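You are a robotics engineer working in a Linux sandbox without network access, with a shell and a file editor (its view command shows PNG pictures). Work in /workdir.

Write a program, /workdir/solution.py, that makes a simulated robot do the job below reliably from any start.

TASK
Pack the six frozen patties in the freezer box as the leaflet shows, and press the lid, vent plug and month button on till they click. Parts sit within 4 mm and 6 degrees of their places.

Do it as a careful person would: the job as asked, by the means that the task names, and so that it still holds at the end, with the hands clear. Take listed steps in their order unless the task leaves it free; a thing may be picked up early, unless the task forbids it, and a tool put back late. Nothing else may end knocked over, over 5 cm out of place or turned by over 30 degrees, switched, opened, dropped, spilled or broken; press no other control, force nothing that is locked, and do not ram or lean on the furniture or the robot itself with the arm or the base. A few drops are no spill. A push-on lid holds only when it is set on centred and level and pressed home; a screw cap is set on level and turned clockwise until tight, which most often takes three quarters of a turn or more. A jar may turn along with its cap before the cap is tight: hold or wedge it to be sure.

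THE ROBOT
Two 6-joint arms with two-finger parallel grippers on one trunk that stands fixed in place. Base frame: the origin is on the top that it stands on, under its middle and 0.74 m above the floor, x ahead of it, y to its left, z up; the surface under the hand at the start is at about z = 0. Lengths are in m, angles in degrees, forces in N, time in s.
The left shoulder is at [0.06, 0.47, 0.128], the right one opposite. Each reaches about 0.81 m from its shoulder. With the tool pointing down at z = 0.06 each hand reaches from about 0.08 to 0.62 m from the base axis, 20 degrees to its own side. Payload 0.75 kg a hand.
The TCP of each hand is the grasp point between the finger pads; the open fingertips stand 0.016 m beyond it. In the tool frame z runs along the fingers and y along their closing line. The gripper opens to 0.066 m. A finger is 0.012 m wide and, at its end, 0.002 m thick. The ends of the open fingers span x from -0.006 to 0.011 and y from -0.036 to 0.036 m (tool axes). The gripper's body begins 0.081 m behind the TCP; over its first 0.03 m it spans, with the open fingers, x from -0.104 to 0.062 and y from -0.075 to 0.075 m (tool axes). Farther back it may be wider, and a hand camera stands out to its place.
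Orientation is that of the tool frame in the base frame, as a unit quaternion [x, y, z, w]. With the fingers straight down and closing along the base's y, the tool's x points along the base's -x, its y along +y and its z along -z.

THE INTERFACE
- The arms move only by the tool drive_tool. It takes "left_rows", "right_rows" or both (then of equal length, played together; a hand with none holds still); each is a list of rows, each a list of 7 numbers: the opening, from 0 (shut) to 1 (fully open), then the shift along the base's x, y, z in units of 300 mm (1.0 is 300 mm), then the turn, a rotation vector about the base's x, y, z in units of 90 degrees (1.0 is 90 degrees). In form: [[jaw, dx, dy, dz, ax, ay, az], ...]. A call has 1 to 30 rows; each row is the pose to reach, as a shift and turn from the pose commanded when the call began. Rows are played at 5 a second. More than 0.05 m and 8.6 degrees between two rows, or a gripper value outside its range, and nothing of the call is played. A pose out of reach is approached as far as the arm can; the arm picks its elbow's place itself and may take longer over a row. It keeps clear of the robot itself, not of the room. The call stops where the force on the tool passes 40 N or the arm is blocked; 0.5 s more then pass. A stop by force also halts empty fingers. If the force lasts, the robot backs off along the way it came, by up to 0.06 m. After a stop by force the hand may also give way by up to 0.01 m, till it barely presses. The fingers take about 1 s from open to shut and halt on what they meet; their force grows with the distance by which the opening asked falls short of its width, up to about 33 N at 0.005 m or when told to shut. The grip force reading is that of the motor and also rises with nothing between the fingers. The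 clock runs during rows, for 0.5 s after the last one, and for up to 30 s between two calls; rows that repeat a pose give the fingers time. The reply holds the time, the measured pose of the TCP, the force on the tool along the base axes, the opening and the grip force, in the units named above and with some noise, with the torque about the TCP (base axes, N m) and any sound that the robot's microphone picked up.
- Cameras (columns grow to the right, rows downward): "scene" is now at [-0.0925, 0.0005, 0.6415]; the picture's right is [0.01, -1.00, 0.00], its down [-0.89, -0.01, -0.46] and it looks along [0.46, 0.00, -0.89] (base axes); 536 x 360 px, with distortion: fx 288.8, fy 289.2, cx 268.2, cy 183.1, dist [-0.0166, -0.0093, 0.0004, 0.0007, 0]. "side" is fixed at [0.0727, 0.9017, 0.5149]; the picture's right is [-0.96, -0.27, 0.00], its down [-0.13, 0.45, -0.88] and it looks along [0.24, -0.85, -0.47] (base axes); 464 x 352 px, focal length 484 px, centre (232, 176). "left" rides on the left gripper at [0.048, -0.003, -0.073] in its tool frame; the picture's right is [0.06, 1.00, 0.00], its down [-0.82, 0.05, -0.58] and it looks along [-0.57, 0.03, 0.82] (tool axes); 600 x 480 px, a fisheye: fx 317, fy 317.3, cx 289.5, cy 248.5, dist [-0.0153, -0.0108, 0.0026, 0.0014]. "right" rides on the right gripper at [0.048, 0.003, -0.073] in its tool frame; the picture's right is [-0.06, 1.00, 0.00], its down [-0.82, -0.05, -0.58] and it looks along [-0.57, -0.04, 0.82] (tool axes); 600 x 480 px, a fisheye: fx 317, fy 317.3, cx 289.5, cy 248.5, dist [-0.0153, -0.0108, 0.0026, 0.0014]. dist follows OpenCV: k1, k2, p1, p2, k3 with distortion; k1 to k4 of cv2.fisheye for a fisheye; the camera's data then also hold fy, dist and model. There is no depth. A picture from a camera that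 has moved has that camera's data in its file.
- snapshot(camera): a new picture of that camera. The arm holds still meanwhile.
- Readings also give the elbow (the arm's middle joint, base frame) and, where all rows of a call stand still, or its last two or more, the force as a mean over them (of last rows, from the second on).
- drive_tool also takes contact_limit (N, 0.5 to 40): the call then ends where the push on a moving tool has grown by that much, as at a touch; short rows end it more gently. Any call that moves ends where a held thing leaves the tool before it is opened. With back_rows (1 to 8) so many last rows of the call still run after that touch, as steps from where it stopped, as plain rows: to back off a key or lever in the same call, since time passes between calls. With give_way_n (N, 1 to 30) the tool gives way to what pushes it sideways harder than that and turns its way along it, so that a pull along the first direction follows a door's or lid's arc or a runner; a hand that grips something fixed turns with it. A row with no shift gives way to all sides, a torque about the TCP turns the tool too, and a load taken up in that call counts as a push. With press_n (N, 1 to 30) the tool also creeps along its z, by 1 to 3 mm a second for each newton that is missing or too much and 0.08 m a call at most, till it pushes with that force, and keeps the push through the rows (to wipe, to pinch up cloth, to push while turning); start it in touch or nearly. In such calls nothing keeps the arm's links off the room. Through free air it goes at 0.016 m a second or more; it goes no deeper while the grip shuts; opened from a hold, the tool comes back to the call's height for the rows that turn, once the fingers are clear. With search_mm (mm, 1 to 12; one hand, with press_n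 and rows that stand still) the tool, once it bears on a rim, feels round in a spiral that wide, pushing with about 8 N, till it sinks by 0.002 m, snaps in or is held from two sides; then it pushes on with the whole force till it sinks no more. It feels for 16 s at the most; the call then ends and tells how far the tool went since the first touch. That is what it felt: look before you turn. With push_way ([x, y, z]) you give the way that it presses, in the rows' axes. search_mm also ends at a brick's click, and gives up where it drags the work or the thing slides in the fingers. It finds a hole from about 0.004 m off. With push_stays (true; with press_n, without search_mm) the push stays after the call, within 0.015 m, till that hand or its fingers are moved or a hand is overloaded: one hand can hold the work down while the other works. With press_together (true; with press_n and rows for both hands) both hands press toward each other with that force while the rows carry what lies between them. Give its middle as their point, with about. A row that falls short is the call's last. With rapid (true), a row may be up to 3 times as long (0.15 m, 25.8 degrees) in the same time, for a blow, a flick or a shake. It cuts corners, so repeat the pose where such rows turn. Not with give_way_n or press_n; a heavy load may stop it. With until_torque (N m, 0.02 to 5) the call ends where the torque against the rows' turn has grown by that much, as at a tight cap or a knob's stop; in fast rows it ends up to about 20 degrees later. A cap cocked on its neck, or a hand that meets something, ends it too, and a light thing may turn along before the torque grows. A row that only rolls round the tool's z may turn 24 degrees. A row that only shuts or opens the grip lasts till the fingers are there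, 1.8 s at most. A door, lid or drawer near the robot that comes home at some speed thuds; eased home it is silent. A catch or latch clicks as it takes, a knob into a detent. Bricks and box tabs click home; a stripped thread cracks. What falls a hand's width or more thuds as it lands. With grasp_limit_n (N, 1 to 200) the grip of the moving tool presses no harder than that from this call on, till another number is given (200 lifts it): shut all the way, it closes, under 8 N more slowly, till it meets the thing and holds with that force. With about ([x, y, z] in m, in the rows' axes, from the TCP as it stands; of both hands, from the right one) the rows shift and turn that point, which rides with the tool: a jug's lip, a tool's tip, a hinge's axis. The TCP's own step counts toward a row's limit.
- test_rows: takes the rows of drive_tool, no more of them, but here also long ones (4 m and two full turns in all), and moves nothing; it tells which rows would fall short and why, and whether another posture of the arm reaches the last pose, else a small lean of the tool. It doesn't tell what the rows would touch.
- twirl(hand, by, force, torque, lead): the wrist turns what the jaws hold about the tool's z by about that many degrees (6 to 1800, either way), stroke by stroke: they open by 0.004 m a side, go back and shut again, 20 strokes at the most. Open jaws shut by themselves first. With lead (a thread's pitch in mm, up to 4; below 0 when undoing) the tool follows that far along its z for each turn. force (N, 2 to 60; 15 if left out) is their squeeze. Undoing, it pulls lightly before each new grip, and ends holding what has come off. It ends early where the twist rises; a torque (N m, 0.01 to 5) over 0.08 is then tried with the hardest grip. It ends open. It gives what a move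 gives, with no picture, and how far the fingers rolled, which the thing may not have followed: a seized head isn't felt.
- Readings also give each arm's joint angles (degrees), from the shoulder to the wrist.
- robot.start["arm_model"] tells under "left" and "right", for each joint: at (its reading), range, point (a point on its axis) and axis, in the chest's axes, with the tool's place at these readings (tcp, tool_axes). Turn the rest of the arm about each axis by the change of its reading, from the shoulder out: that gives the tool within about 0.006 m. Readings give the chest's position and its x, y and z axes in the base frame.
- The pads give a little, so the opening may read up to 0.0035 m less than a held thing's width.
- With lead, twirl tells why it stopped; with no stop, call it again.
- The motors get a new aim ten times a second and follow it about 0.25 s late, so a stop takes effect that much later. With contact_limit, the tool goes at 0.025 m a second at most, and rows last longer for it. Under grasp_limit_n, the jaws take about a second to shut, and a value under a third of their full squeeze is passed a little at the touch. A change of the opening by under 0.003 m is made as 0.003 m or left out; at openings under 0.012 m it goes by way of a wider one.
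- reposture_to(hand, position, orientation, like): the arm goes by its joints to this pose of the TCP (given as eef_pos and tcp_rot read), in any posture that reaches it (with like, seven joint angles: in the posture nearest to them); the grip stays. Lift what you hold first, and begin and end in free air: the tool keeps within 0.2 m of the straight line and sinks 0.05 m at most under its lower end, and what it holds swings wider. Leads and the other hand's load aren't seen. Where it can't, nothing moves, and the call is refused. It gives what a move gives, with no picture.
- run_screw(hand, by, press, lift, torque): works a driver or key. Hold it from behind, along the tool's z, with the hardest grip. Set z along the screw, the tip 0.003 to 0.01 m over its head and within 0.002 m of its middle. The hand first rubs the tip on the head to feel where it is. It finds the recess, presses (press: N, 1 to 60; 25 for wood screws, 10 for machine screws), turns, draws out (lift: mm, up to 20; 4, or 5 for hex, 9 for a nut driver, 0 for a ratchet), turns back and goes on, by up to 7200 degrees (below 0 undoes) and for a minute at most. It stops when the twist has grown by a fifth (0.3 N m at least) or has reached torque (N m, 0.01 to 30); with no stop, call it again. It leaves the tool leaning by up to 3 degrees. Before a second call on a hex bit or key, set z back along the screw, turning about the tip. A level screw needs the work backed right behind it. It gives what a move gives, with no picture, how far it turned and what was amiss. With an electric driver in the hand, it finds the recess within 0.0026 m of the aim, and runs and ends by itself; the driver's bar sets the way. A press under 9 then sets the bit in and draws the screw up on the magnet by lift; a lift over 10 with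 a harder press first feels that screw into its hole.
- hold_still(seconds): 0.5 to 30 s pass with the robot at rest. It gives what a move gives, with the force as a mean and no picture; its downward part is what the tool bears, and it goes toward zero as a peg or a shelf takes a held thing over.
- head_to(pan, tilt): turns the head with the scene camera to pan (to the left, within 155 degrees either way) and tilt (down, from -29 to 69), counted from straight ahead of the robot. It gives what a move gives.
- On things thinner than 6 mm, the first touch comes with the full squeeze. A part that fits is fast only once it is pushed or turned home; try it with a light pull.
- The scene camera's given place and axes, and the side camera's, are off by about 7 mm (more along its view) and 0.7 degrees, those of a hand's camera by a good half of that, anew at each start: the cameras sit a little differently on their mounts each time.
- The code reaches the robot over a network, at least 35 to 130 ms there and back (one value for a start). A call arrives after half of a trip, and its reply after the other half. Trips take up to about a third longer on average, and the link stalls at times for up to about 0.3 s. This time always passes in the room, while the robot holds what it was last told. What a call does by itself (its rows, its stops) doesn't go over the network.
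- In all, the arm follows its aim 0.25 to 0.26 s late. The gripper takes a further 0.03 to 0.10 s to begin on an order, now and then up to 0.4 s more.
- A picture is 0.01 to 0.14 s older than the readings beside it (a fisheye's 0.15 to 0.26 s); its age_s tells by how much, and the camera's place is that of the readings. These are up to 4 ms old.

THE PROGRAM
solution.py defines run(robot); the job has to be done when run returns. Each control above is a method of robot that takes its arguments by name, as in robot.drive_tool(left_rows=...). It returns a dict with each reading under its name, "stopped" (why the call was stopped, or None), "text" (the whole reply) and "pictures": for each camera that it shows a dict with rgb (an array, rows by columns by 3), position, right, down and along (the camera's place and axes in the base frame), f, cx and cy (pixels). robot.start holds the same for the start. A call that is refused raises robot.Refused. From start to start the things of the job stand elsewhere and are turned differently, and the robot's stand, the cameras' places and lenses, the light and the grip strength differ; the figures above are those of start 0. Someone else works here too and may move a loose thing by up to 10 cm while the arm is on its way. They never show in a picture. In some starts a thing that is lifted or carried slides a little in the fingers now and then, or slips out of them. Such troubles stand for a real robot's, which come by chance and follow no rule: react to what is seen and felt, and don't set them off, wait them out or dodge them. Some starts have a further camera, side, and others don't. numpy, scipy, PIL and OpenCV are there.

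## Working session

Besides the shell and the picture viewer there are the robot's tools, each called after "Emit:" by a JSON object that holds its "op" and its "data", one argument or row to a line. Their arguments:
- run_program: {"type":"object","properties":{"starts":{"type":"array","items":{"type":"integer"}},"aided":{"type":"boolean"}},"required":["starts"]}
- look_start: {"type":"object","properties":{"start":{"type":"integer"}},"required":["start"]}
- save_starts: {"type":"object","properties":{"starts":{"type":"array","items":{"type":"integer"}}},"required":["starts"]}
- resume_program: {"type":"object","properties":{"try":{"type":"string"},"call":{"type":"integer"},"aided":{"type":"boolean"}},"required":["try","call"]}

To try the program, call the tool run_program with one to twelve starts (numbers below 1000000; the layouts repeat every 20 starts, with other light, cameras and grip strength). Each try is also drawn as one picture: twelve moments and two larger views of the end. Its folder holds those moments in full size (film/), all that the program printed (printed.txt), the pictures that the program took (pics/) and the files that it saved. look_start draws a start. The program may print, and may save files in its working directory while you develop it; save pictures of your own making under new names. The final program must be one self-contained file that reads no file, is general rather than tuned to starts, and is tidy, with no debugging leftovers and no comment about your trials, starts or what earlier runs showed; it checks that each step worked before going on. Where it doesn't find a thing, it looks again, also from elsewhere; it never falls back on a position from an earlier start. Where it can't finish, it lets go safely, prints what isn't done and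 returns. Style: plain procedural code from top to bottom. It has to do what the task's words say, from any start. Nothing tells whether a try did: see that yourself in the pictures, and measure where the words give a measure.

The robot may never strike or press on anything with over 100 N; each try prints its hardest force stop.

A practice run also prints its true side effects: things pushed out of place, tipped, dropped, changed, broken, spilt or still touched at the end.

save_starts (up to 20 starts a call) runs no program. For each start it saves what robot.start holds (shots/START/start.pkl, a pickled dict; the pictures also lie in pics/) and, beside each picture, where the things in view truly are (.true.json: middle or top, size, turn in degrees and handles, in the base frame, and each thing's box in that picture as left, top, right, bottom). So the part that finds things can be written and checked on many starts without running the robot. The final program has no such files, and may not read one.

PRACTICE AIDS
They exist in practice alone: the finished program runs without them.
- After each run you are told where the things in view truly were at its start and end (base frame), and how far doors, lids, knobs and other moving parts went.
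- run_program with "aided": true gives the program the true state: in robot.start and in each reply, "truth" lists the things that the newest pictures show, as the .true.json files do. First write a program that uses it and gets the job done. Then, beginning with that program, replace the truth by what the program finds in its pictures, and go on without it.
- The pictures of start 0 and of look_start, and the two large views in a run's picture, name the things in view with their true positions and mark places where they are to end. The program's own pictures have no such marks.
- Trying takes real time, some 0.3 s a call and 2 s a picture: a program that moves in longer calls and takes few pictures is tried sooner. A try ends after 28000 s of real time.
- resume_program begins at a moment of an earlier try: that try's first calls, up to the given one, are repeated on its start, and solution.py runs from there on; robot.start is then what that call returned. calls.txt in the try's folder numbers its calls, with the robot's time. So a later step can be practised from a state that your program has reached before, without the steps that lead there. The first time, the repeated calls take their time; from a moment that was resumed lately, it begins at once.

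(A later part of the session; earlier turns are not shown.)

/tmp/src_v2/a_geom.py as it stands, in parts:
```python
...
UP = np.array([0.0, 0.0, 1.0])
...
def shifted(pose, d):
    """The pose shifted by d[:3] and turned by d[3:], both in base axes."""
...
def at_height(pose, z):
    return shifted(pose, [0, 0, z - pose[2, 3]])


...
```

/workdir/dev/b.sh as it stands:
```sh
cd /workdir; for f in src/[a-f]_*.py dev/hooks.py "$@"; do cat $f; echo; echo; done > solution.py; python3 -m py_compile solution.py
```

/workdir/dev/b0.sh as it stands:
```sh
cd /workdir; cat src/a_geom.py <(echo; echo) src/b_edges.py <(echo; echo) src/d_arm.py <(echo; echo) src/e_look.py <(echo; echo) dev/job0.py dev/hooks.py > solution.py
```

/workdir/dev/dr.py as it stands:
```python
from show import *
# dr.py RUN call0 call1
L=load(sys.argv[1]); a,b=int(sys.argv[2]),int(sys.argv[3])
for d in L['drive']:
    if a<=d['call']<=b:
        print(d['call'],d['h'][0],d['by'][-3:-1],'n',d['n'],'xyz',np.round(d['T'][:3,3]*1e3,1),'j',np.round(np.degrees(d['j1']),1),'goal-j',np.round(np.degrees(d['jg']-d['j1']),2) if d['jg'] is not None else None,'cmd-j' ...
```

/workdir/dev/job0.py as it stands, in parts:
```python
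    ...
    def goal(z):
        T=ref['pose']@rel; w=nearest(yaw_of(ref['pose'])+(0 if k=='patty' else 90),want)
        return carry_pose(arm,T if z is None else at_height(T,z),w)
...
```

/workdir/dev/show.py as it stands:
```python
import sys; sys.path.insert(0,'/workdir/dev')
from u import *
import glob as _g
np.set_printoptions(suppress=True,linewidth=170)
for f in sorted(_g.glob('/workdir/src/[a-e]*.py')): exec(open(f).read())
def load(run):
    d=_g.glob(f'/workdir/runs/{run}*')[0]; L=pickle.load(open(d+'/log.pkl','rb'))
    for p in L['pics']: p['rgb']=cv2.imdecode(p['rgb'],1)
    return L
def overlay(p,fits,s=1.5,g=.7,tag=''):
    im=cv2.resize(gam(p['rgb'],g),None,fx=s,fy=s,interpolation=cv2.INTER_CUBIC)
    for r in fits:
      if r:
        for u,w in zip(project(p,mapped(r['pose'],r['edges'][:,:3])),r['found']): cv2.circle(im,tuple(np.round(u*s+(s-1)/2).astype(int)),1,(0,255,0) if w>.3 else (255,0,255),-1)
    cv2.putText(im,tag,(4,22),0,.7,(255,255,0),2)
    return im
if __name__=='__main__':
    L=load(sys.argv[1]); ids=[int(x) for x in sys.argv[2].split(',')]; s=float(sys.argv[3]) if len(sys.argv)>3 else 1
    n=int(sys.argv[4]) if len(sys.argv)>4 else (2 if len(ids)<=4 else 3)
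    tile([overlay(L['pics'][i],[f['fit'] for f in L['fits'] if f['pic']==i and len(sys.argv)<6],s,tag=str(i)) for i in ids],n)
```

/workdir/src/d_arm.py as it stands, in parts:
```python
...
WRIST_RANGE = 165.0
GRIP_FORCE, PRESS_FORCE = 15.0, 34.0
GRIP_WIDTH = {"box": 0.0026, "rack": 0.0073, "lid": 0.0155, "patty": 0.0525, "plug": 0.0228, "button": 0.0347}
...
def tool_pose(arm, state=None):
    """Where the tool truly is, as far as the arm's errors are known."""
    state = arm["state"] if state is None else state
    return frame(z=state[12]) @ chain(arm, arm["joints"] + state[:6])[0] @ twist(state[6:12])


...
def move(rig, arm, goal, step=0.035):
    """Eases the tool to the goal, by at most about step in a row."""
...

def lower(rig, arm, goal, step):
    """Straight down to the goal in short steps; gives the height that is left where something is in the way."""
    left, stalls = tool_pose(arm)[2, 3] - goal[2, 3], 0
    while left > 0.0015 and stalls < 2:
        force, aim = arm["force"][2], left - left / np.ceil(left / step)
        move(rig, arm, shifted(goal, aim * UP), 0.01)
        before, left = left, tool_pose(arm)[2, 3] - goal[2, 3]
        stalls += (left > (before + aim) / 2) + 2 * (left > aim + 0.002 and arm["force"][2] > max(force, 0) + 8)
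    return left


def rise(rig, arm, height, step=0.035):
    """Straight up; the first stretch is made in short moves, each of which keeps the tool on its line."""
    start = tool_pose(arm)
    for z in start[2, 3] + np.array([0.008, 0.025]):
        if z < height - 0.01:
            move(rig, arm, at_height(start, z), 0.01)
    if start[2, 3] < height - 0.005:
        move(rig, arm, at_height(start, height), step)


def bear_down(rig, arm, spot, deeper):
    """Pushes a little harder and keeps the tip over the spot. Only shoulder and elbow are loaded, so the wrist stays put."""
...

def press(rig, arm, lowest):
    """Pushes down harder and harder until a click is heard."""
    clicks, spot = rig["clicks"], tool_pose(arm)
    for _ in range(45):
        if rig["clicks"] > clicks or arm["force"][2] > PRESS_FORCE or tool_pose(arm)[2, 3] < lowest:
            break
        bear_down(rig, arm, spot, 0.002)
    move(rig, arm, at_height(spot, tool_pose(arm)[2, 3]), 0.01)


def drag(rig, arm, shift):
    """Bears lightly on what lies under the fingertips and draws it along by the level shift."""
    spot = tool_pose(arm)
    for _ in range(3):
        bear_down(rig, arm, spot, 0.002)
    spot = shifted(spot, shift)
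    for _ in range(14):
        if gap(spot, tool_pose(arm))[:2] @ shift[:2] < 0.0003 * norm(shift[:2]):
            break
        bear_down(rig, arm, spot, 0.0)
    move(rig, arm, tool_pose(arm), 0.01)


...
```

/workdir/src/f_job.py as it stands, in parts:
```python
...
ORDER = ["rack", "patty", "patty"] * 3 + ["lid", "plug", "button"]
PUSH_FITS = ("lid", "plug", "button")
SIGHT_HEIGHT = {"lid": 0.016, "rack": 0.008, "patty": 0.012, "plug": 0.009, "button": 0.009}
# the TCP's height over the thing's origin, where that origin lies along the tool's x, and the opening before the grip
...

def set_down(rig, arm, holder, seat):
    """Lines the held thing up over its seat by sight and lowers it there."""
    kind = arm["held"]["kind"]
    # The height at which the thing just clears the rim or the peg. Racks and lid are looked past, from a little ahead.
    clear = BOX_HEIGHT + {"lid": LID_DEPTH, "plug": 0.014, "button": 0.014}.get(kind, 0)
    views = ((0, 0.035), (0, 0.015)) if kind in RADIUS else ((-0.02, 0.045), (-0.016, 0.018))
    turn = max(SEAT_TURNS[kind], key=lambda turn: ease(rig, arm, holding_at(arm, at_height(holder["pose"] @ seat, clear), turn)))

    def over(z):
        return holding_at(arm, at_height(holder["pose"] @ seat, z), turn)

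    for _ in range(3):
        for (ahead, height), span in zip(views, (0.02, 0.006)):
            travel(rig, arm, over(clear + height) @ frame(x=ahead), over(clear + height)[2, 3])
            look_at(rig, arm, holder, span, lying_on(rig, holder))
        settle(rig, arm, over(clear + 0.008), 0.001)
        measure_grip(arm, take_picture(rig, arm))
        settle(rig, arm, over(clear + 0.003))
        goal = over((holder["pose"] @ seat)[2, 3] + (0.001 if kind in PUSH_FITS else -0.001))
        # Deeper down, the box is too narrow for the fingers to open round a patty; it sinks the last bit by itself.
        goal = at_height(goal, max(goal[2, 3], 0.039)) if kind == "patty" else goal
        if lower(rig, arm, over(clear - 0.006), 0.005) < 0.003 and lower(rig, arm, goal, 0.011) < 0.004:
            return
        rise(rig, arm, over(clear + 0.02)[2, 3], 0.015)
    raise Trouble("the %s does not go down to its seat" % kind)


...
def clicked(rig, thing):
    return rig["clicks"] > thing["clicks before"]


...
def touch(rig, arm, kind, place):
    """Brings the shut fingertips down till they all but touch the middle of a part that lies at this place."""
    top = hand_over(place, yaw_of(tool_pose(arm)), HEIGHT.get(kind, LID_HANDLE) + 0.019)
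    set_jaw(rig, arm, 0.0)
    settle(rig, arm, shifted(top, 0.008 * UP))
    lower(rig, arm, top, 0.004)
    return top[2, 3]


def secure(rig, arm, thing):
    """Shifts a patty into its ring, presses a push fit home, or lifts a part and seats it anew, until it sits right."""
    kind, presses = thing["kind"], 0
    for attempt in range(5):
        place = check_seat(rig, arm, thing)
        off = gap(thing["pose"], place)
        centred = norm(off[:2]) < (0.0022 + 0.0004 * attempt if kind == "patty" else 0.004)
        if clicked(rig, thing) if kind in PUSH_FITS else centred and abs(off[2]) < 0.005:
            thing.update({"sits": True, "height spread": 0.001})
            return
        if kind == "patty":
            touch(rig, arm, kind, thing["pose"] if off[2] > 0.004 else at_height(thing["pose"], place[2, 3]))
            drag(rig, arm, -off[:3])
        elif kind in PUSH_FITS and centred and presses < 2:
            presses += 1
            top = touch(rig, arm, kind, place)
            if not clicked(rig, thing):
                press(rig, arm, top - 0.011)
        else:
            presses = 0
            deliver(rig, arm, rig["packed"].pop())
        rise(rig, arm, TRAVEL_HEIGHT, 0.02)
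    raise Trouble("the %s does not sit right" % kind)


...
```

```bash
cd /workdir && cp -r src /tmp/src_v3 && python3 - <<'E'
import re
p='src/d_arm.py'; s=open(p).read()
a=s.index('def lower('); b=s.index('def rise(')
s=s[:a]+'''def lower(rig, arm, goal, step):
    """Straight down to the goal in short steps; gives the height that is left where something is in the way."""
    left, stalls, deeper = tool_pose(arm)[2, 3] - goal[2, 3], 0, 0
    for _ in range(25):
        if left < 0.0015 or stalls > 1:
            break
        force, aim = arm["force"][2], left - left / np.ceil(left / step)
        move(rig, arm, shifted(goal, (aim - deeper) * UP), 0.01)
        before, left = left, tool_pose(arm)[2, 3] - goal[2, 3]
        # A step that falls short without force has met only the joints' friction, and the next one aims deeper.
        short, bearing = left > (before + aim) / 2, arm["force"][2] > FRICTION_FORCE
        deeper = min(deeper + 0.001, 0.003) if short and not bearing else 0
        stalls += (short and bearing) + 2 * (left > aim + 0.002 and arm["force"][2] > max(force, 0) + 8)
    return left


'''+s[b:]
s=s.replace("GRIP_FORCE, PRESS_FORCE = 15.0, 34.0","FRICTION_FORCE, GRIP_FORCE, PRESS_FORCE = 5.5, 15.0, 34.0")
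a=s.index('def press('); b=s.index('def drag(')
s=s[:a]+'''def press(rig, arm, spot, depth):
    """Pushes down at the spot, harder and harder but no farther than depth, until a click is heard."""
    clicks = rig["clicks"]
    for _ in range(45):
        if rig["clicks"] > clicks or arm["force"][2] > PRESS_FORCE or tool_pose(arm)[2, 3] < spot[2, 3] - depth:
            break
        bear_down(rig, arm, spot, 0.002)
    move(rig, arm, at_height(spot, tool_pose(arm)[2, 3]), 0.01)


'''+s[b:]
open(p,'w').write(s)
p='src/f_job.py'; s=open(p).read()
s=s.replace('''    """Lines the held thing up over its seat by sight and lowers it there."""''','''    """Lines the held thing up over its seat by sight and lowers it there; gives the tool's pose at the seat."""''')
s=s.replace('''(0.001 if kind in PUSH_FITS else -0.001))''','''PROUD.get(kind, -0.001))''')
s=s.replace('''lower(rig, arm, goal, 0.011) < 0.004:
            return
''','''lower(rig, arm, goal, 0.011) < 0.004:
            return goal
''')
s=s.replace('''        set_down(rig, arm, holder, seat)
        if kind == "lid" and not clicked(rig, thing):
            press(rig, arm, tool_pose(arm)[2, 3] - 0.008)
''','''        spot = set_down(rig, arm, holder, seat)
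        if kind in PUSH_FITS and not clicked(rig, thing):
            press(rig, arm, spot, 0.008)
''')
s=s.replace('''PUSH_FITS = ("lid", "plug", "button")
''','''PUSH_FITS = {"lid": 0.001, "plug": 0.004, "button": 0.004}  # how high over their seats the pressing begins
''').replace("PROUD.get","PUSH_FITS.get")
s=s.replace('''    lower(rig, arm, top, 0.004)
    return top[2, 3]''','''    lower(rig, arm, top, 0.004)
    return top''').replace("press(rig, arm, top - 0.011)","press(rig, arm, top, 0.011)")
open(p,'w').write(s)
E
cat > dev/tw_caps.py <<'E'
def tweak(rig):
    ORDER[:]=['lid','plug','button']
E
sed -n '/^def run/,$p' src/f_job.py; bash dev/b.sh dev/tw_caps.py
```

```text
def run(robot):
    rig = {"robot": robot, "arms": [new_arm(robot.start, name) for name in ("right", "left")], "last arm": None,
           "box": {"kind": "box", "pose": None, "rests at": BOX_HEIGHT, "height spread": 0.0005, "seat": np.eye(4)},
           "leaflet": np.array([1.0, 0.0]), "loose": [], "packed": [], "failures": [], "clicks": 0}
    done = 0
    while done < len(ORDER) and insist(rig, pack_next, ORDER[done]):
        done += 1
    if not insist(rig, stand_clear):
        print("Not done: the hands are not clear.")
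    if done < len(ORDER):
        print("Not done: %s." % ", ".join(ORDER[done:]))
    else:
        print("The box is packed; lid, vent plug and month button have clicked home.")
```

```bash
cd /workdir && echo "ORDER[:]=['lid','plug','button']" > dev/tw_caps.py && bash dev/b.sh dev/tw_caps.py
```

```text
(no output)
```

Emit:
{"op": "run_program", "data": {
  "starts": [115,112,113,116],
  "aided": true
}}

```text
start 115: the program ran to its end; ended at 518 s after 290 calls; force stops 0; side effects: none; picture: runs/019_start115/film.png
truly, at the start (base frame, m): freezer box middle [0.409, 0.06, 0.037], turned -49.0 degrees; patty rack middle [0.345, 0.458, 0.015], turned -90.0 degrees; frozen patty middle [0.282, 0.319, 0.012], turned -90.0 degrees; frozen patty middle [0.382, 0.319, 0.012], turned 40.0 degrees; patty rack middle [0.482, 0.458, 0.015], turned -90.0 degrees; frozen patty middle [0.482, 0.319, 0.012], turned -20.0 degrees; frozen patty middle [0.282, -0.119, 0.012], turned 110.0 degrees; patty rack middle [0.341, -0.258, 0.015], turned -90.0 degrees; frozen patty middle [0.382, -0.119, 0.012], turned 50.0 degrees; frozen patty middle [0.482, -0.119, 0.012], turned -180.0 degrees; freezer box lid middle [0.48, -0.251, 0.019], turned -90.0 degrees; vent plug middle [0.175, 0.375, 0.007], turned 26.0 degrees; month button middle [0.161, -0.139, 0.007], turned 16.0 degrees; red tray middle [0.382, -0.215, 0.006], turned -90.0 degrees; freezer box leaflet middle [0.643, 0.1, 0.133], turned -90.0 degrees; black tray middle [0.382, 0.415, 0.006], turned -90.0 degrees
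truly, at the end (base frame, m): freezer box middle [0.205, 0.008, 0.037], turned 0.0 degrees; patty rack middle [0.345, 0.458, 0.015], turned -90.0 degrees; frozen patty middle [0.282, 0.319, 0.012], turned -90.0 degrees; frozen patty middle [0.382, 0.319, 0.012], turned 40.0 degrees; patty rack middle [0.482, 0.458, 0.015], turned -90.0 degrees; frozen patty middle [0.482, 0.319, 0.012], turned -20.0 degrees; frozen patty middle [0.282, -0.119, 0.012], turned 110.0 degrees; patty rack middle [0.341, -0.258, 0.015], turned -90.0 degrees; frozen patty middle [0.382, -0.119, 0.012], turned 50.0 degrees; frozen patty middle [0.482, -0.119, 0.012], turned -180.0 degrees; freezer box lid middle [0.205, 0.008, 0.08], turned 0.0 degrees; vent plug middle [0.151, 0.008, 0.085], turned -18.0 degrees; month button middle [0.259, 0.008, 0.085], turned 13.0 degrees; black tray middle [0.382, 0.415, 0.006], turned -90.0 degrees; napkin middle [0.374, 0.676, 0.025], its own corners [[0.412, 0.721, 0.001], [0.251, 0.693, 0.008], [0.405, 0.606, 0.036], [0.496, 0.631, 0.002]], 21% lying open; red tray middle [0.382, -0.215, 0.006], turned -90.0 degrees
The box is packed; lid, vent plug and month button have clicked home.
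END [518.4, 290]

start 112: the program ran to its end; ended at 574 s after 313 calls; force stops 0; side effects: none; picture: runs/019_start112/film.png
truly, at the start (base frame, m): freezer box middle [0.286, 0.05, 0.037], turned 147.0 degrees; patty rack middle [0.345, 0.408, 0.015], turned -90.0 degrees; frozen patty middle [0.282, 0.269, 0.012], turned -90.0 degrees; frozen patty middle [0.382, 0.269, 0.012], turned 40.0 degrees; patty rack middle [0.482, 0.408, 0.015], turned -90.0 degrees; frozen patty middle [0.482, 0.269, 0.012], turned -20.0 degrees; frozen patty middle [0.282, -0.169, 0.012], turned 110.0 degrees; patty rack middle [0.341, -0.308, 0.015], turned -90.0 degrees; frozen patty middle [0.382, -0.169, 0.012], turned 50.0 degrees; frozen patty middle [0.482, -0.169, 0.012], turned -180.0 degrees; freezer box lid middle [0.48, -0.301, 0.019], turned -90.0 degrees; vent plug middle [0.104, 0.276, 0.007], turned 177.0 degrees; month button middle [0.107, -0.164, 0.007], turned 34.0 degrees; red tray middle [0.382, -0.265, 0.006], turned -90.0 degrees; freezer box leaflet middle [0.643, 0.05, 0.133], turned -90.0 degrees; black tray middle [0.382, 0.365, 0.006], turned -90.0 degrees
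truly, at the end (base frame, m): freezer box middle [0.222, -0.007, 0.037], turned -178.0 degrees; patty rack middle [0.345, 0.408, 0.015], turned -90.0 degrees; frozen patty middle [0.282, 0.269, 0.012], turned -90.0 degrees; frozen patty middle [0.382, 0.269, 0.012], turned 40.0 degrees; patty rack middle [0.482, 0.408, 0.015], turned -90.0 degrees; frozen patty middle [0.482, 0.269, 0.012], turned -20.0 degrees; frozen patty middle [0.282, -0.169, 0.012], turned 110.0 degrees; patty rack middle [0.341, -0.308, 0.015], turned -90.0 degrees; frozen patty middle [0.382, -0.169, 0.012], turned 50.0 degrees; frozen patty middle [0.482, -0.169, 0.012], turned -180.0 degrees; freezer box lid middle [0.222, -0.007, 0.08], turned 1.0 degrees; vent plug middle [0.168, -0.009, 0.085], turned 163.0 degrees; month button middle [0.276, -0.006, 0.085], turned 51.0 degrees; black tray middle [0.382, 0.365, 0.006], turned -90.0 degrees; napkin middle [0.374, 0.626, 0.025], its own corners [[0.411, 0.672, 0.001], [0.25, 0.643, 0.008], [0.405, 0.556, 0.036], [0.496, 0.581, 0.002]], 21% lying open; red tray middle [0.382, -0.265, 0.006], turned -90.0 degrees
Trouble: something lies under the box
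The box is packed; lid, vent plug and month button have clicked home.
END [573.5, 313]

start 113: the program ran to its end; ended at 505 s after 283 calls; force stops 0; side effects: none; picture: runs/019_start113/film.png
truly, at the start (base frame, m): freezer box middle [0.285, 0.137, 0.037], turned -13.0 degrees; patty rack middle [0.345, 0.458, 0.015], turned -90.0 degrees; frozen patty middle [0.282, 0.319, 0.012], turned -90.0 degrees; frozen patty middle [0.382, 0.319, 0.012], turned 40.0 degrees; patty rack middle [0.482, 0.458, 0.015], turned -90.0 degrees; frozen patty middle [0.482, 0.319, 0.012], turned -20.0 degrees; frozen patty middle [0.282, -0.119, 0.012], turned 110.0 degrees; patty rack middle [0.341, -0.258, 0.015], turned -90.0 degrees; frozen patty middle [0.382, -0.119, 0.012], turned 50.0 degrees; frozen patty middle [0.482, -0.119, 0.012], turned -180.0 degrees; freezer box lid middle [0.48, -0.251, 0.019], turned -90.0 degrees; vent plug middle [0.139, 0.363, 0.007], turned -157.0 degrees; month button middle [0.137, -0.257, 0.007], turned 165.0 degrees; red tray middle [0.382, -0.215, 0.006], turned -90.0 degrees; black tray middle [0.382, 0.415, 0.006], turned -90.0 degrees; freezer box leaflet middle [0.643, 0.1, 0.133], turned -90.0 degrees
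truly, at the end (base frame, m): freezer box middle [0.2, 0.019, 0.037], turned -2.0 degrees; patty rack middle [0.345, 0.458, 0.015], turned -90.0 degrees; frozen patty middle [0.282, 0.319, 0.012], turned -90.0 degrees; frozen patty middle [0.382, 0.319, 0.012], turned 40.0 degrees; patty rack middle [0.482, 0.458, 0.015], turned -90.0 degrees; frozen patty middle [0.482, 0.319, 0.012], turned -20.0 degrees; frozen patty middle [0.282, -0.119, 0.012], turned 110.0 degrees; patty rack middle [0.341, -0.258, 0.015], turned -90.0 degrees; frozen patty middle [0.382, -0.119, 0.012], turned 50.0 degrees; frozen patty middle [0.482, -0.119, 0.012], turned -180.0 degrees; freezer box lid middle [0.2, 0.019, 0.08], turned -2.0 degrees; vent plug middle [0.146, 0.021, 0.085], turned 165.0 degrees; month button middle [0.254, 0.017, 0.085], turned 165.0 degrees; black tray middle [0.382, 0.415, 0.006], turned -90.0 degrees; napkin middle [0.374, 0.676, 0.025], its own corners [[0.412, 0.721, 0.001], [0.251, 0.693, 0.008], [0.405, 0.606, 0.036], [0.496, 0.631, 0.002]], 21% lying open; red tray middle [0.382, -0.215, 0.006], turned -90.0 degrees
The box is packed; lid, vent plug and month button have clicked home.
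END [504.6, 283]

start 116: the program ran to its end; ended at 672 s after 359 calls; force stops 1, the hardest at 41 N; side effects: none; picture: runs/019_start116/film.png
truly, at the start (base frame, m): freezer box middle [0.367, 0.034, 0.037], turned 134.0 degrees; patty rack middle [0.345, 0.358, 0.015], turned -90.0 degrees; frozen patty middle [0.282, 0.219, 0.012], turned -90.0 degrees; frozen patty middle [0.382, 0.219, 0.012], turned 40.0 degrees; patty rack middle [0.482, 0.358, 0.015], turned -90.0 degrees; frozen patty middle [0.482, 0.219, 0.012], turned -20.0 degrees; frozen patty middle [0.282, -0.219, 0.012], turned 110.0 degrees; patty rack middle [0.341, -0.358, 0.015], turned -90.0 degrees; frozen patty middle [0.382, -0.219, 0.012], turned 50.0 degrees; frozen patty middle [0.482, -0.219, 0.012], turned -180.0 degrees; freezer box lid middle [0.48, -0.351, 0.019], turned -90.0 degrees; vent plug middle [0.076, 0.222, 0.007], turned 9.0 degrees; month button middle [0.053, -0.249, 0.007], turned 117.0 degrees; red tray middle [0.382, -0.315, 0.006], turned -90.0 degrees; black tray middle [0.382, 0.315, 0.006], turned -90.0 degrees; freezer box leaflet middle [0.643, 0.0, 0.133], turned -90.0 degrees
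truly, at the end (base frame, m): freezer box middle [0.215, -0.008, 0.037], turned -180.0 degrees; patty rack middle [0.345, 0.358, 0.015], turned -90.0 degrees; frozen patty middle [0.282, 0.219, 0.012], turned -90.0 degrees; frozen patty middle [0.382, 0.219, 0.012], turned 40.0 degrees; patty rack middle [0.482, 0.358, 0.015], turned -90.0 degrees; frozen patty middle [0.482, 0.219, 0.012], turned -20.0 degrees; frozen patty middle [0.282, -0.219, 0.012], turned 110.0 degrees; patty rack middle [0.341, -0.358, 0.015], turned -90.0 degrees; frozen patty middle [0.382, -0.219, 0.012], turned 50.0 degrees; frozen patty middle [0.482, -0.219, 0.012], turned -180.0 degrees; freezer box lid middle [0.215, -0.008, 0.08], turned 0.0 degrees; vent plug middle [0.161, -0.008, 0.085], turned -1.0 degrees; month button middle [0.269, -0.007, 0.085], turned 124.0 degrees; napkin middle [0.374, 0.576, 0.025], its own corners [[0.411, 0.622, 0.001], [0.25, 0.593, 0.008], [0.405, 0.506, 0.036], [0.496, 0.531, 0.002]], 21% lying open; red tray middle [0.382, -0.315, 0.006], turned -90.0 degrees; black tray middle [0.382, 0.315, 0.006], turned -90.0 degrees
STOPPED [466.2, 244] stopped in row 4 (right hand): the force on the tool passed its limit at 41 N (the readings are from after the stop); the commanded pose is now the measured one
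Trouble: the right arm was stopped in row 4 (right hand): the force on the tool passed its limit at 41 N (the readings are from after the stop); the commanded pose is now the measured one
The box is packed; lid, vent plug and month button have clicked home.
END [671.5, 359]
```

```bash
cd /workdir && for r in runs/019*; do echo $r; grep -E "SOUND|press|Trouble|STOPPED|check_seat|(plug|button) .* z0.0[78]|=====" $r/detail.txt; done; grep -B12 -A12 "Trouble" runs/019_start11[26]/detail.txt | cut -d/ -f3- | cut -c12-
```

```text
runs/019_start112
===== survey [20.6, 6] 
Trouble: something lies under the box
===== survey [104.9, 45] 
===== deliver [197.2, 85] ('lid', [0.47, -0.305])
SOUND [278.3, 134] heard: snap
   > press 1 6 9 9 11 13 17 18 19 20 19 21 24 6 
   > check_seat off lid [-0.4 -0.3  0.7] 
===== deliver [304.5, 146] ('plug', [0.095, 0.275])
   > press 11 8 10 10 14 13 17 19 18 22 26 26 31 29 33 32 37 9 
  [26] plug 0.65 n136 at [167.6 -10.4  77.9] -0.4 moved [-0.  -2.2  0.6 -0. ] true [0.167, -0.007] z0.078 y163.0 t6
   > check_seat off plug [-0.  -2.2  0.6] 
SOUND [410.4, 214] heard: snap
   > press 11 8 10 10 14 13 17 19 18 22 26 26 31 29 33 32 37 9 3 8 10 9 13 11 3 
  [27] plug 0.63 n136 at [168.  -10.4  78.2] 0.0 moved [0.1 0.1 1.2 0. ] true [0.167, -0.009] z0.077 y163.0 t0
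   > check_seat off plug [0.1 0.1 1.2] 
===== deliver [433.7, 224] ('button', [0.098, -0.165])
   > press 8 10 9 8 7 12 12 10 14 14 15 19 21 18 19 23 24 24 27 33 36 4 
  [35] button 0.73 n134 at [274.2  -7.4  78.8] 3.6 moved [-0.1 -0.1  1.8  0. ] true [0.276, -0.007] z0.079 y51.0 t0
   > check_seat off button [-0.1 -0.1  1.8] 
SOUND [558.2, 306] heard: snap
   > press 8 7 12 12 10 14 14 15 19 21 18 19 23 24 24 27 33 36 4 4 7 3 7 14 13 14 14 15 16 20 18 6 
  [36] button 0.75 n134 at [274.1  -7.1  77.9] 3.6 moved [-0.1 -0.3  1.6  0. ] true [0.276, -0.006] z0.077 y51.0 t0
   > check_seat off button [-0.1 -0.3  1.6] 
runs/019_start113
===== survey [19.7, 6] 
===== deliver [114.3, 46] ('lid', [0.47, -0.25])
SOUND [196.5, 96] heard: snap
   > press 9 12 6 9 9 16 15 16 16 15 17 18 9 
   > check_seat off lid [1.  0.9 0.7] 
===== deliver [222.4, 108] ('plug', [0.138, 0.355])
   > press 16 16 15 17 18 9 7 6 7 9 9 11 10 11 14 15 17 -3 
  [22] plug 0.51 n137 at [156.1  21.8  77.1] -1.3 moved [ 0.4 -0.6  0.1  0. ] true [0.147, 0.021] z0.078 y165.0 t11
   > check_seat off plug [ 0.4 -0.6  0.1] 
SOUND [326.5, 174] heard: snap
   > press 7 6 7 9 9 11 10 11 14 15 17 -3 7 9 9 12 16 16 17 17 22 23 22 5 
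  [23] plug 0.64 n137 at [155.9  23.7  77.7] -1.5 moved [0.1 0.1 0.7 0. ] true [0.147, 0.021] z0.077 y164.0 t0
   > check_seat off plug [0.1 0.1 0.7] 
===== deliver [350.7, 184] ('button', [0.135, -0.255])
   > press -0 3 -1 4 9 8 14 11 13 16 15 15 19 15 19 17 20 19 27 31 33 32 25 34 32 32 36 -1 
  [31] button 0.74 n135 at [258.2  18.4  78.9] -2.4 moved [-0.7 -0.2  1.9  0. ] true [0.254, 0.016] z0.079 y164.0 t0
   > check_seat off button [-0.7 -0.2  1.9] 
SOUND [489.5, 276] heard: snap
   > press 19 15 19 17 20 19 27 31 33 32 25 34 32 32 36 -1 4 -2 4 4 9 14 10 17 12 12 19 17 17 23 5 
  [32] button 0.75 n134 at [258.7  19.8  78.1] -2.0 moved [-0.2 -0.2  1.7  0. ] true [0.254, 0.017] z0.077 y165.0 t0
   > check_seat off button [-0.2 -0.2  1.7] 
runs/019_start115
===== survey [19.9, 6] 
===== deliver [122.9, 50] ('lid', [0.475, -0.255])
SOUND [206.0, 100] heard: snap
   > press 3 5 7 12 10 16 18 17 21 1 
   > check_seat off lid [-1.3 -1.2  0.5] 
===== deliver [231.9, 112] ('plug', [0.17, 0.375])
   > press 10 10 12 10 13 14 14 16 21 23 25 29 31 32 30 33 35 6 
  [22] plug 0.64 n137 at [156.2   6.3  78.2] -0.0 moved [ 0.1 -1.9  0.8  0. ] true [0.15, 0.007] z0.079 y-19.0 t4
   > check_seat off plug [ 0.1 -1.9  0.8] 
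SOUND [351.3, 188] heard: snap
   > press 10 10 12 10 13 14 14 16 21 23 25 29 31 32 30 33 35 6 6 12 10 12 12 16 16 18 16 4 
  [23] plug 0.59 n136 at [156.2   7.8  77.8] 0.0 moved [0.  0.  0.9 0. ] true [0.15, 0.007] z0.077 y-19.0 t1
   > check_seat off plug [0.  0.  0.9] 
===== deliver [374.5, 198] ('button', [0.158, -0.145])
   > press 7 11 7 14 15 13 12 14 17 19 17 20 17 21 27 28 32 31 29 36 -2 
  [31] button 0.74 n135 at [259.7   8.1  78.6] 0.1 moved [-0.2 -0.5  1.6 -0. ] true [0.259, 0.008] z0.079 y13.0 t0
   > check_seat off button [-0.2 -0.5  1.6] 
SOUND [503.2, 283] heard: snap
   > press 7 11 7 14 15 13 12 14 17 19 17 20 17 21 27 28 32 31 29 36 -2 4 2 10 6 7 12 16 17 15 16 18 19 3 
  [32] button 0.76 n135 at [259.4   8.5  77.8] 0.2 moved [-0.2 -0.3  1.5  0. ] true [0.259, 0.008] z0.077 y13.0 t0
   > check_seat off button [-0.2 -0.3  1.5] 
runs/019_start116
===== survey [21.3, 6] 
===== deliver [119.6, 45] ('lid', [0.475, -0.333])
SOUND [187.2, 83] heard: snap
   > press 10 10 11 10 12 13 15 15 6 
   > check_seat off lid [-0.3 -0.5  0.8] 
===== deliver [214.1, 95] ('plug', [0.083, 0.22])
   > press 9 9 14 12 14 14 11 13 18 21 25 26 29 32 29 34 30 36 8 
  [22] plug NOT FOUND true [0.161, -0.011] z0.079 y-1.0 t7
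  [23] plug 0.53 n136 at [168.3 -10.   77.3] 0.4 moved [ 0.1 -2.  -0.5 -0. ] true [0.161, -0.011] z0.079 y-1.0 t7
   > check_seat off plug [ 0.1 -2.  -0.5] 
SOUND [342.2, 173] heard: snap
   > press 9 9 14 12 14 14 11 13 18 21 25 26 29 32 29 34 30 36 8 10 7 10 13 15 16 10 
  [24] plug 0.66 n137 at [169.   -4.4  78.9] -0.3 moved [ 0.9 -0.2  1.   0. ] true [0.161, -0.008] z0.077 y-1.0 t4
   > check_seat off plug [ 0.9 -0.2  1. ] 
===== deliver [366.0, 183] ('button', [0.063, -0.24])
STOPPED [466.2, 244] stopped in row 4 (right hand): the force on the tool passed its limit at 41 N (the readings are from after the stop); the commanded pose is now the measured one
Trouble: the right arm was stopped in row 4 (right hand): the force on the tool passed its limit at 41 N (the readings are from after the stop); the commanded pose is now the measured one
===== survey [501.0, 260] 
===== deliver [516.6, 266] ('button', [0.073, -0.248])
SOUND [652.9, 350] heard: snap
   > press 9 8 7 12 9 13 14 14 18 6 
  [46] button 0.71 n136 at [278.7 -12.2  78.6] 0.7 moved [-0.1 -0.3  1.3  0. ] true [0.269, -0.007] z0.077 y124.0 t0
   > check_seat off button [-0.1 -0.3  1.3] 
  fingers 0.94
  fingers 1.00
===== survey [20.6, 6] 
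  [2] scene
  [3] box 1.00 n220 at [283.5  52.8  73. ] -34.5 moved [-1.1  9.1  0.  -2.1] true [0.286, 0.05] z0.0 y147.0 t0
   > survey leaflet [0.549 0.059] lid[ 473 -303] plug[ 95 277] button[  98 -165] 
  [4] box 0.98 n136 at [284.2  50.7  73. ] -34.4 moved [ 0.7 -2.2  0.   0.1] true [0.286, 0.05] z0.0 y147.0 t0
  [5] box 0.98 n116 at [284.3  50.7  73. ] -34.5 moved [ 0.1  0.  -0.  -0. ] true [0.286, 0.05] z0.0 y147.0 t0
   > lower z 0.0710 miss [ 0.8 -0.1 -1.3 -0.  -0.   0.1] F [ 1.1 -1.4  3.8] 0.0013
   > grasp box left yaw -34 wrist 21 lean 0 room 0.151 opening 0.0026 
   > lower z 0.0699 miss [  0.2   0.6 -12.3   0.4   0.    0. ] F [ 1.6 -3.4 13.2] 0.0123
Trouble: something lies under the box
   > lower z 0.0709 miss [ -2.    2.  -11.2   0.4   0.3   0.2] F [-4.8  7.8  6.5] 0.0112
   > release opening 0.0147 
===== survey [104.9, 45] 
  [6] scene
  [7] box 1.00 n216 at [289.9  46.1  73.1] -35.0 moved [-1.9  7.8  0.1 -2. ] true [0.291, 0.045] z0.0 y146.0 t0
   > survey leaflet [0.546 0.058] lid[ 470 -305] plug[ 95 275] button[  98 -165] 
  [8] box 0.98 n136 at [289.8  45.8  73.1] -34.9 moved [-0.2 -0.3 -0.1  0. ] true [0.291, 0.045] z0.0 y146.0 t0
  [9] box 0.98 n119 at [289.9  45.9  73.1] -35.0 moved [ 0.1  0.   0.  -0. ] true [0.291, 0.045] z0.0 y146.0 t0
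   > lower z 0.0711 miss [ 0.5  0.6 -0.2 -0.3 -0.2  0.1] F [ 0.1 -0.5  3.2] 0.0002
   > grasp box left yaw -35 wrist 20 lean 0 room 0.139 opening 0.0026 
   > lower z 0.0686 miss [ 0.1  0.9 -6.9  0.7  0.2  0.2] F [-0.1  0.6 16.1] 0.0069
   > release opening 0.0146 

  [27] button 0.81 n135 at [  57.5 -248.7    1.4] -0.0 moved [ 0.4  0.1  0.  -0. ] true [0.053, -0.249] z0.0 y117.0 t0
   > lower z 0.0219 miss [-0.4  0.2 -0.5 -0.   0.2  0.1] F [-0.3  0.7  4. ] 0.0005
   > grasp button right yaw 90 wrist -1 lean -0 room 0.106 opening 0.0350 
  [28] held button 0.83 n115 at [ 1.8 -0.1 20.9] change [-1.  -0.1  0.8  0.   0.1 -0. ]
  [29] held button 0.80 n115 at [ 2.4 -0.1 20.1] change [ 0.5  0.  -0.8  0.1  0.5  0. ]
  [29] lid 1.00 n129 at [224.6 -14.1  77.7] 0.1 moved [-0.3 -0.9 -0.3 -0.2] true [0.214, -0.009] z0.065 y0.0 t0
  [30] held button 0.80 n115 at [ 2.7 -0.  19.7] change [ 0.4  0.  -0.4  0.   0.5  0. ]
  [30] lid 1.00 n127 at [224.5 -14.2  77.9] 0.2 moved [-0.1 -0.1  0.1  0.1] true [0.214, -0.009] z0.065 y0.0 t0
  [31] held button 0.77 n115 at [ 2.6 -0.1 19.8] change [-0.1 -0.   0.2  0.  -0.1 -0. ]
   > lower z 0.1008 miss [-0.2  0.5 -0.7 -0.1  0.  -0.1] F [1.5 2.9 3.7] 0.0007
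   > lower z 0.1017 miss [-0.2  0.5  0.2 -0.1  0.  -0.1] F [1.5 2.9 3.7] -0.0002
STOPPED [466.2, 244] stopped in row 4 (right hand): the force on the tool passed its limit at 41 N (the readings are from after the stop); the commanded pose is now the measured one
Trouble: the right arm was stopped in row 4 (right hand): the force on the tool passed its limit at 41 N (the readings are from after the stop); the commanded pose is now the measured one
   > lower z 0.0214 miss [ 0.2 -0.1 -0.1  0.   0.  -0.2] F [-0.2  1.6  4.4] 0.0001
   > release opening 0.0465 
===== survey [501.0, 260] 
  [32] scene
  [33] lid 1.00 n166 at [225.  -11.5  77.2] 0.2 moved [17.5 -9.  -0.1  0.2] true [0.214, -0.009] z0.065 y0.0 t0
   > survey leaflet [0.563 0.008] button[  73 -248] 
===== deliver [516.6, 266] ('button', [0.073, -0.248])
  [34] button 0.79 n135 at [  57.2 -250.7    1.7] -0.0 moved [-15.3  -3.2  -0.3  -0. ] true [0.054, -0.251] z0.0 y123.0 t0
  [35] button 0.78 n136 at [  57.6 -250.3    1.7] -0.0 moved [ 0.5  0.4  0.  -0. ] true [0.054, -0.251] z0.0 y123.0 t0
   > lower z 0.0222 miss [ 0.9  0.3 -0.2 -0.3  0.2 -0.4] F [-0.3  2.5  3.7] 0.0002
   > grasp button right yaw 90 wrist -1 lean -0 room 0.105 opening 0.0347 
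  [36] held button 0.80 n112 at [ 2.  -0.1 20.9] change [-0.8 -0.1  1.1  0.   0.1 -0. ]
```

```bash
cd /workdir && grep -A2 "grasp box" runs/01[789]*/detail.txt | cut -c6-150; python3 dev/dr.py 019_start112 20 44 | cut -c1-60,150-; python3 dev/dr.py 019_start115 138 162 | cut -c1-60,100-
```

```text
017_start103/detail.txt:   > grasp box left yaw 44 wrist 97 lean -0 room 0.112 opening 0.0027 
017_start103/detail.txt-   > lower z 0.0685 miss [-1.3 -0.9 -1.2  0.2  0.2 -0.2] F [ 1.5 -2.1  6.8] 0.0012
017_start103/detail.txt-   > release opening 0.0147 

017_start105/detail.txt:   > grasp box left yaw 7 wrist 62 lean -0 room 0.152 opening 0.0027 
017_start105/detail.txt-   > lower z 0.0696 miss [-0.7  0.3 -1.4  0.2  0.1  0.1] F [ 0.5 -0.4  9.4] 0.0014
017_start105/detail.txt-   > release opening 0.0147 

017_start114/detail.txt:   > grasp box right yaw 37 wrist -22 lean 0 room 0.170 opening 0.0028 
017_start114/detail.txt-   > lower z 0.0684 miss [-0.6  0.1 -1.3  0.   0.1 -0. ] F [-0.3 -1.5  7.5] 0.0013
017_start114/detail.txt-   > release opening 0.0147 

017_start119/detail.txt:   > grasp box left yaw -84 wrist -35 lean 0 room 0.132 opening 0.0026 
017_start119/detail.txt-   > lower z 0.0699 miss [ 0.3  0.2 -0.7  0.1  0.1  0. ] F [ 0.6 -1.4  3. ] 0.0007
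017_start119/detail.txt-   > release opening 0.0145 

018_start109/detail.txt:   > grasp box left yaw -122 wrist -64 lean 0 room 0.144 opening 0.0027 
018_start109/detail.txt-STOPPED [67.0, 25] stopped in row 6 (left hand): the held thing left the tool; the commanded pose is now the measured one
018_start109/detail.txt-Trouble: the box slipped out of the fingers

018_start109/detail.txt:   > grasp box left yaw -122 wrist -64 lean 0 room 0.143 opening 0.0027 
018_start109/detail.txt-   > lower z 0.0697 miss [-0.4  0.2 -1.5  0.3  0.1  0. ] F [-0.7 -2.4  2.4] 0.0015
018_start109/detail.txt-   > release opening 0.0146 

018_start111/detail.txt:   > grasp box left yaw -130 wrist -63 lean 0 room 0.081 opening 0.0026 
018_start111/detail.txt-   > lower z 0.0703 miss [-0.4  0.3 -2.1  0.4  0.3  0.1] F [ 0.8 -3.5  3.1] 0.0021
018_start111/detail.txt-   > release opening 0.0149 

018_start112/detail.txt:   > grasp box left yaw -34 wrist 22 lean 0 room 0.151 opening 0.0026 
018_start112/detail.txt-   > lower z 0.0692 miss [ 0.4 -0.7 -0.9 -0.1 -0.1  0.1] F [-2.2  5.1  6.4] 0.0009
018_start112/detail.txt-   > release opening 0.0146 

018_start113/detail.txt:   > grasp box left yaw -12 wrist 36 lean -0 room 0.169 opening 0.0026 
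018_start113/detail.txt-   > lower z 0.0685 miss [-0.1  0.2 -1.1  0.1  0.1  0. ] F [ 0.9 -2.2  4.4] 0.0011
018_start113/detail.txt-   > release opening 0.0146 

018_start115/detail.txt:   > grasp box left yaw -48 wrist -4 lean -0 room 0.016 opening 0.0027 
018_start115/detail.txt-   > lower z 0.0672 miss [ 0.4  0.2 -0.7  0.1 -0.  -0.2] F [-0.2 -1.1  4.3] 0.0007
018_start115/detail.txt-   > release opening 0.0144 

018_start116/detail.txt:   > grasp box left yaw -47 wrist 2 lean 0 room 0.055 opening 0.0028 
018_start116/detail.txt-   > lower z 0.0679 miss [-0.4  0.5 -3.   0.3  0.2  0.1] F [ 1.1 -1.  14.3] 0.003
018_start116/detail.txt-   > release opening 0.0147 

019_start112/detail.txt:   > grasp box left yaw -34 wrist 21 lean 0 room 0.151 opening 0.0026 
019_start112/detail.txt-   > lower z 0.0699 miss [  0.2   0.6 -12.3   0.4   0.    0. ] F [ 1.6 -3.4 13.2] 0.0123
019_start112/detail.txt-Trouble: something lies under the box

019_start112/detail.txt:   > grasp box left yaw -35 wrist 20 lean 0 room 0.139 opening 0.0026 
019_start112/detail.txt-   > lower z 0.0686 miss [ 0.1  0.9 -6.9  0.7  0.2  0.2] F [-0.1  0.6 16.1] 0.0069
019_start112/detail.txt-   > release opening 0.0146 

019_start113/detail.txt:   > grasp box left yaw -12 wrist 36 lean -0 room 0.169 opening 0.0026 
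019_start113/detail.txt-   > lower z 0.0686 miss [ 0.4 -0.7 -0.6  0.1  0.1 -0. ] F [ 0.4 -0.5  3.1] 0.0006
019_start113/detail.txt-   > release opening 0.0146 

019_start115/detail.txt:   > grasp box left yaw -48 wrist -5 lean -0 room 0.015 opening 0.0027 
019_start115/detail.txt-   > lower z 0.0677 miss [-0.1 -0.3 -0.8 -0.1  0.1 -0. ] F [-2.2  3.4  2.9] 0.0008
019_start115/detail.txt-   > release opening 0.0144 

019_start116/detail.txt:   > grasp box left yaw -46 wrist 2 lean 0 room 0.057 opening 0.0028 
019_start116/detail.txt-   > lower z 0.0711 miss [ 0.   0.8 -6.6  0.5  0.2  0. ] F [ 2.1 -5.1 11.6] 0.0066
019_start116/detail.txt-   > release opening 0.0147 
20 l ['move', 'drive'] n 4 xyz [316.2  93.1  95.9] j [56.5 2 0.19 -0.05 -0.21  0.14] F [-2.  1.  2.]
21 l ['move', 'drive'] n 5 xyz [316.6  92.7  87.4] j [56.5 2 0.41  0.16 -0.13  0.15] F [ 0. -2.  4.]
22 l ['move', 'drive'] n 5 xyz [316.4  93.5  78.9] j [56.4 2 0.14  0.18  0.02  0.11] F [ 2. -1.  4.]
23 l ['move', 'drive'] n 5 xyz [316.1  93.3  72.3] j [56.4 2 0.39  0.1  -0.37 -0.14] F [ 1. -1.  4.]
24 l ['f', 'grasp'] n 0 xyz [315.4  93.8  70.9] j [56.4 24.2 4.]
25 l ['move', 'drive'] n 5 xyz [315.5  94.1  76.3] j [56.4 2-0.7  -0.01  0.63  0.  ] F [ 1. -1. -8.]
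26 l ['move', 'drive'] n 6 xyz [315.7  93.9  95.3] j [56.4 2-0.4   0.1   0.23  0.24] F [ 1. -2. -7.]
27 l ['move', 'drive'] n 5 xyz [315.3  92.5 105.5] j [56.5 2-0.09  0.12  0.1   0.25] F [ 1. -1. -7.]
28 l ['move', 'drive'] n 11 xyz [222.6  48.9 108.4] j [69.9   0.44  1.2  -1.1  -0.55] F [-3.  7. -1.]
29 l ['move', 'drive'] n 5 xyz [224.1  49.7  97.9] j [69.3 2 0.37  0.4  -0.28 -0.1 ] F [ 0. -1.  4.]
30 l ['move', 'drive'] n 5 xyz [222.2  48.9  89.9] j [69.4 2 0.19  0.04 -0.05  0.18] F [ 2. -2.  2.]
31 l ['move', 'drive'] n 5 xyz [222.7  47.7  84.8] j [69.4 2 0.65 -0.15 -0.35  0.21] F [-0. -1.  2.]
32 l ['move', 'drive'] n 5 xyz [222.6  47.9  82.2] j [69.4 2 0.56 -0.24 -0.39  0.22] F [ 2. -3. 13.]
33 l ['move', 'drive'] n 5 xyz [223.4  47.5  86.3] j [69.4 2-0.62 -0.07  0.76 -0.17] F [ 1. -4. -8.]
34 l ['move', 'drive'] n 5 xyz [222.8  47.7 110. ] j [69.4 2-0.    0.13 -0.28  0.05] F [ 1. -2. -9.]
35 l ['move', 'drive'] n 11 xyz [316.4  94.4 109.8] j [55.8  -0.23 -1.44 -0.42  0.68] F [-7.  8. -4.]
36 l ['move', 'drive'] n 4 xyz [314.8  92.3 101.5] j [56.5 2 0.47 -0.42 -0.42  0.34] F [1. 1. 2.]
37 l ['move', 'drive'] n 5 xyz [317.2  93.2  94.2] j [56.3 2 0.74 -0.24 -0.58  0.24] F [ 0. -1.  2.]
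38 l ['move', 'drive'] n 5 xyz [316.   93.7  85.7] j [56.5 2-0.12  0.04  0.28 -0.14] F [-0.  1.  2.]
39 l ['move', 'drive'] n 5 xyz [317.7  93.6  82.1] j [56.3 2 0.09  0.27  0.17  0.28] F [-2.  4.  7.]
40 l ['move', 'drive'] n 4 xyz [318.9  91.2  82. ] j [56.3 2 0.44  0.17 -0.51  0.38] F [-5.  8.  6.]
41 l ['f', 'release'] n 0 xyz [318.6  90.7  77.5] j [56.3 24.  2.]
42 l ['move', 'drive'] n 5 xyz [317.1  92.1  81.2] j [56.4 2-0.8   0.08  0.25 -0.29] F [ 0. -2. -6.]
43 l ['move', 'drive'] n 5 xyz [318.7  89.9 107.5] j [56.4 2 0.12  0.13 -0.29 -0.45] F [ 1. -2. -6.]
44 l ['move', 'drive'] n 5 xyz [318.4  90.2 115.2] j [56.4 2-0.52  0.12  0.21 -0.25] F [ 0. -2. -5.]
138 l ['move', 'drive'] n 4 xyz [157.    5.5 116.2] j [ 78.8[ 0.02  0.2  -0.16  0.04  0.15  0.37] cmd-j [-0.14  0.97 -0.53 -0.02  0.29  0.22] F [-0.  4.  2.]
140 l ['move', 'drive'] n 4 xyz [156.6   5.9 109.3] j [ 78.8[-0.02  0.17 -0.45  0.06  0.36 -0.25] cmd-j [-0.04  0.99 -0.08  0.17  0.22 -0.1 ] F [ 0. -2.  5.]
141 l ['move', 'drive'] n 4 xyz [156.5   5.1 109.6] j [ 78.8[-0.04 -0.2   0.21  0.02 -0.28  0.16] cmd-j [-0.2   0.62 -0.16  0.13 -0.14  0.01] F [-2. 12. -4.]
142 l ['move', 'drive'] n 4 xyz [156.5   4.3 107. ] j [ 78.8[-0.05  0.04  0.26  0.02 -0.15 -0.22] cmd-j [-0.21  0.86  0.63  0.13 -0.29 -0.07] F [ 1. -4.  6.]
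143 l ['move', 'drive'] n 4 xyz [156.7   4.8 105.2] j [ 78.8[-0.04  0.06  0.12  0.07 -0.06  0.18] cmd-j [-0.2   0.88  0.49  0.18 -0.2   0.03] F [ 0. -6.  9.]
144 l ['move', 'drive'] n 4 xyz [156.7   4.3 103.2] j [ 78.8[-0.03  0.22  0.05  0.02  0.14 -0.16] cmd-j [-0.19  1.04  0.41  0.14 -0.   -0.01] F [ 2. -7. 11.]
145 l ['move', 'drive'] n 4 xyz [156.6   4.7 102.7] j [ 78.7[ 0.06  0.22 -0.05 -0.22  0.15  0.36] cmd-j [-0.1   1.05  0.31 -0.11  0.29  0.21] F [-1.  1.  6.]
146 l ['f', 'press'] n 2 xyz [156.9   4.9 102.6] j [ 78.7  2e cmd-j [-0.05  1.28  0.28  0.03  0.5   0.06] F [ 1. -8. 10.]
147 l ['f', 'press'] n 2 xyz [156.8   5.4 102.4] j [ 78.7  2e cmd-j [-0.02  1.52  0.25 -0.03  0.57 -0.  ] F [ 0. -2. 10.]
148 l ['f', 'press'] n 2 xyz [156.8   5.4 102.2] j [ 78.7  2e cmd-j [ 0.03  1.77  0.2  -0.11  0.73  0.07] F [ 1. -7. 12.]
149 l ['f', 'press'] n 2 xyz [156.6   6.4  99.7] j [ 78.7  2e cmd-j [ 0.02  1.73  0.15 -0.06  0.64  0.17] F [-0. -1. 10.]
150 l ['f', 'press'] n 2 xyz [156.7   6.5  99.5] j [ 78.7  2e cmd-j [ 0.03  1.91  0.22 -0.05  0.48  0.26] F [ 1. -5. 13.]
151 l ['f', 'press'] n 2 xyz [156.6   6.7  97.4] j [ 78.8  2e cmd-j [ 0.02  1.95  0.12 -0.01  0.51  0.09] F [ 1. -5. 14.]
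152 l ['f', 'press'] n 2 xyz [156.6   7.1  95.9] j [ 78.8  2e cmd-j [0.02 1.98 0.19 0.05 0.26 0.05] F [-0.  0. 14.]
153 l ['f', 'press'] n 2 xyz [156.6   7.   95.6] j [ 78.8  2e cmd-j [ 0.02  2.07  0.38  0.08 -0.09  0.02] F [ 1. -2. 16.]
154 l ['f', 'press'] n 2 xyz [156.5   6.9  94.9] j [ 78.8  2e cmd-j [-0.01  2.17  0.44  0.14 -0.26 -0.06] F [ 1. -3. 21.]
155 l ['f', 'press'] n 2 xyz [156.5   6.8  94.8] j [ 78.8  2e cmd-j [-0.05  2.34  0.56  0.25 -0.5  -0.11] F [ 1. -2. 23.]
156 l ['f', 'press'] n 2 xyz [156.5   6.8  94.8] j [ 78.8  2e cmd-j [-0.06  2.5   0.7   0.29 -0.78 -0.15] F [-0.  3. 25.]
157 l ['f', 'press'] n 2 xyz [156.5   6.7  94.8] j [ 78.8  2e cmd-j [-0.08  2.66  0.82  0.35 -1.01 -0.2 ] F [-0.  3. 29.]
158 l ['f', 'press'] n 2 xyz [156.5   6.7  94.8] j [ 78.8  2e cmd-j [-0.04  3.02  0.62  0.26 -0.84 -0.15] F [ 0.  1. 31.]
159 l ['f', 'press'] n 2 xyz [156.5   6.5  94.9] j [ 78.7  2e cmd-j [-0.03  3.31  0.55  0.24 -0.81 -0.16] F [-1.  7. 32.]
160 l ['f', 'press'] n 2 xyz [156.5   6.5  94.9] j [ 78.8  2e cmd-j [-0.02  3.58  0.52  0.22 -0.81 -0.17] F [-3. 13. 30.]
161 l ['f', 'press'] n 2 xyz [156.5   6.5  94.9] j [ 78.8  2e cmd-j [-0.01  3.85  0.47  0.21 -0.81 -0.24] F [-3. 13. 33.]
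162 l ['f', 'press'] n 2 xyz [156.5   6.4  94.9] j [ 78.8  2e cmd-j [-0.01  4.11  0.44  0.2  -0.8  -0.28] F [-3. 13. 35.]
```

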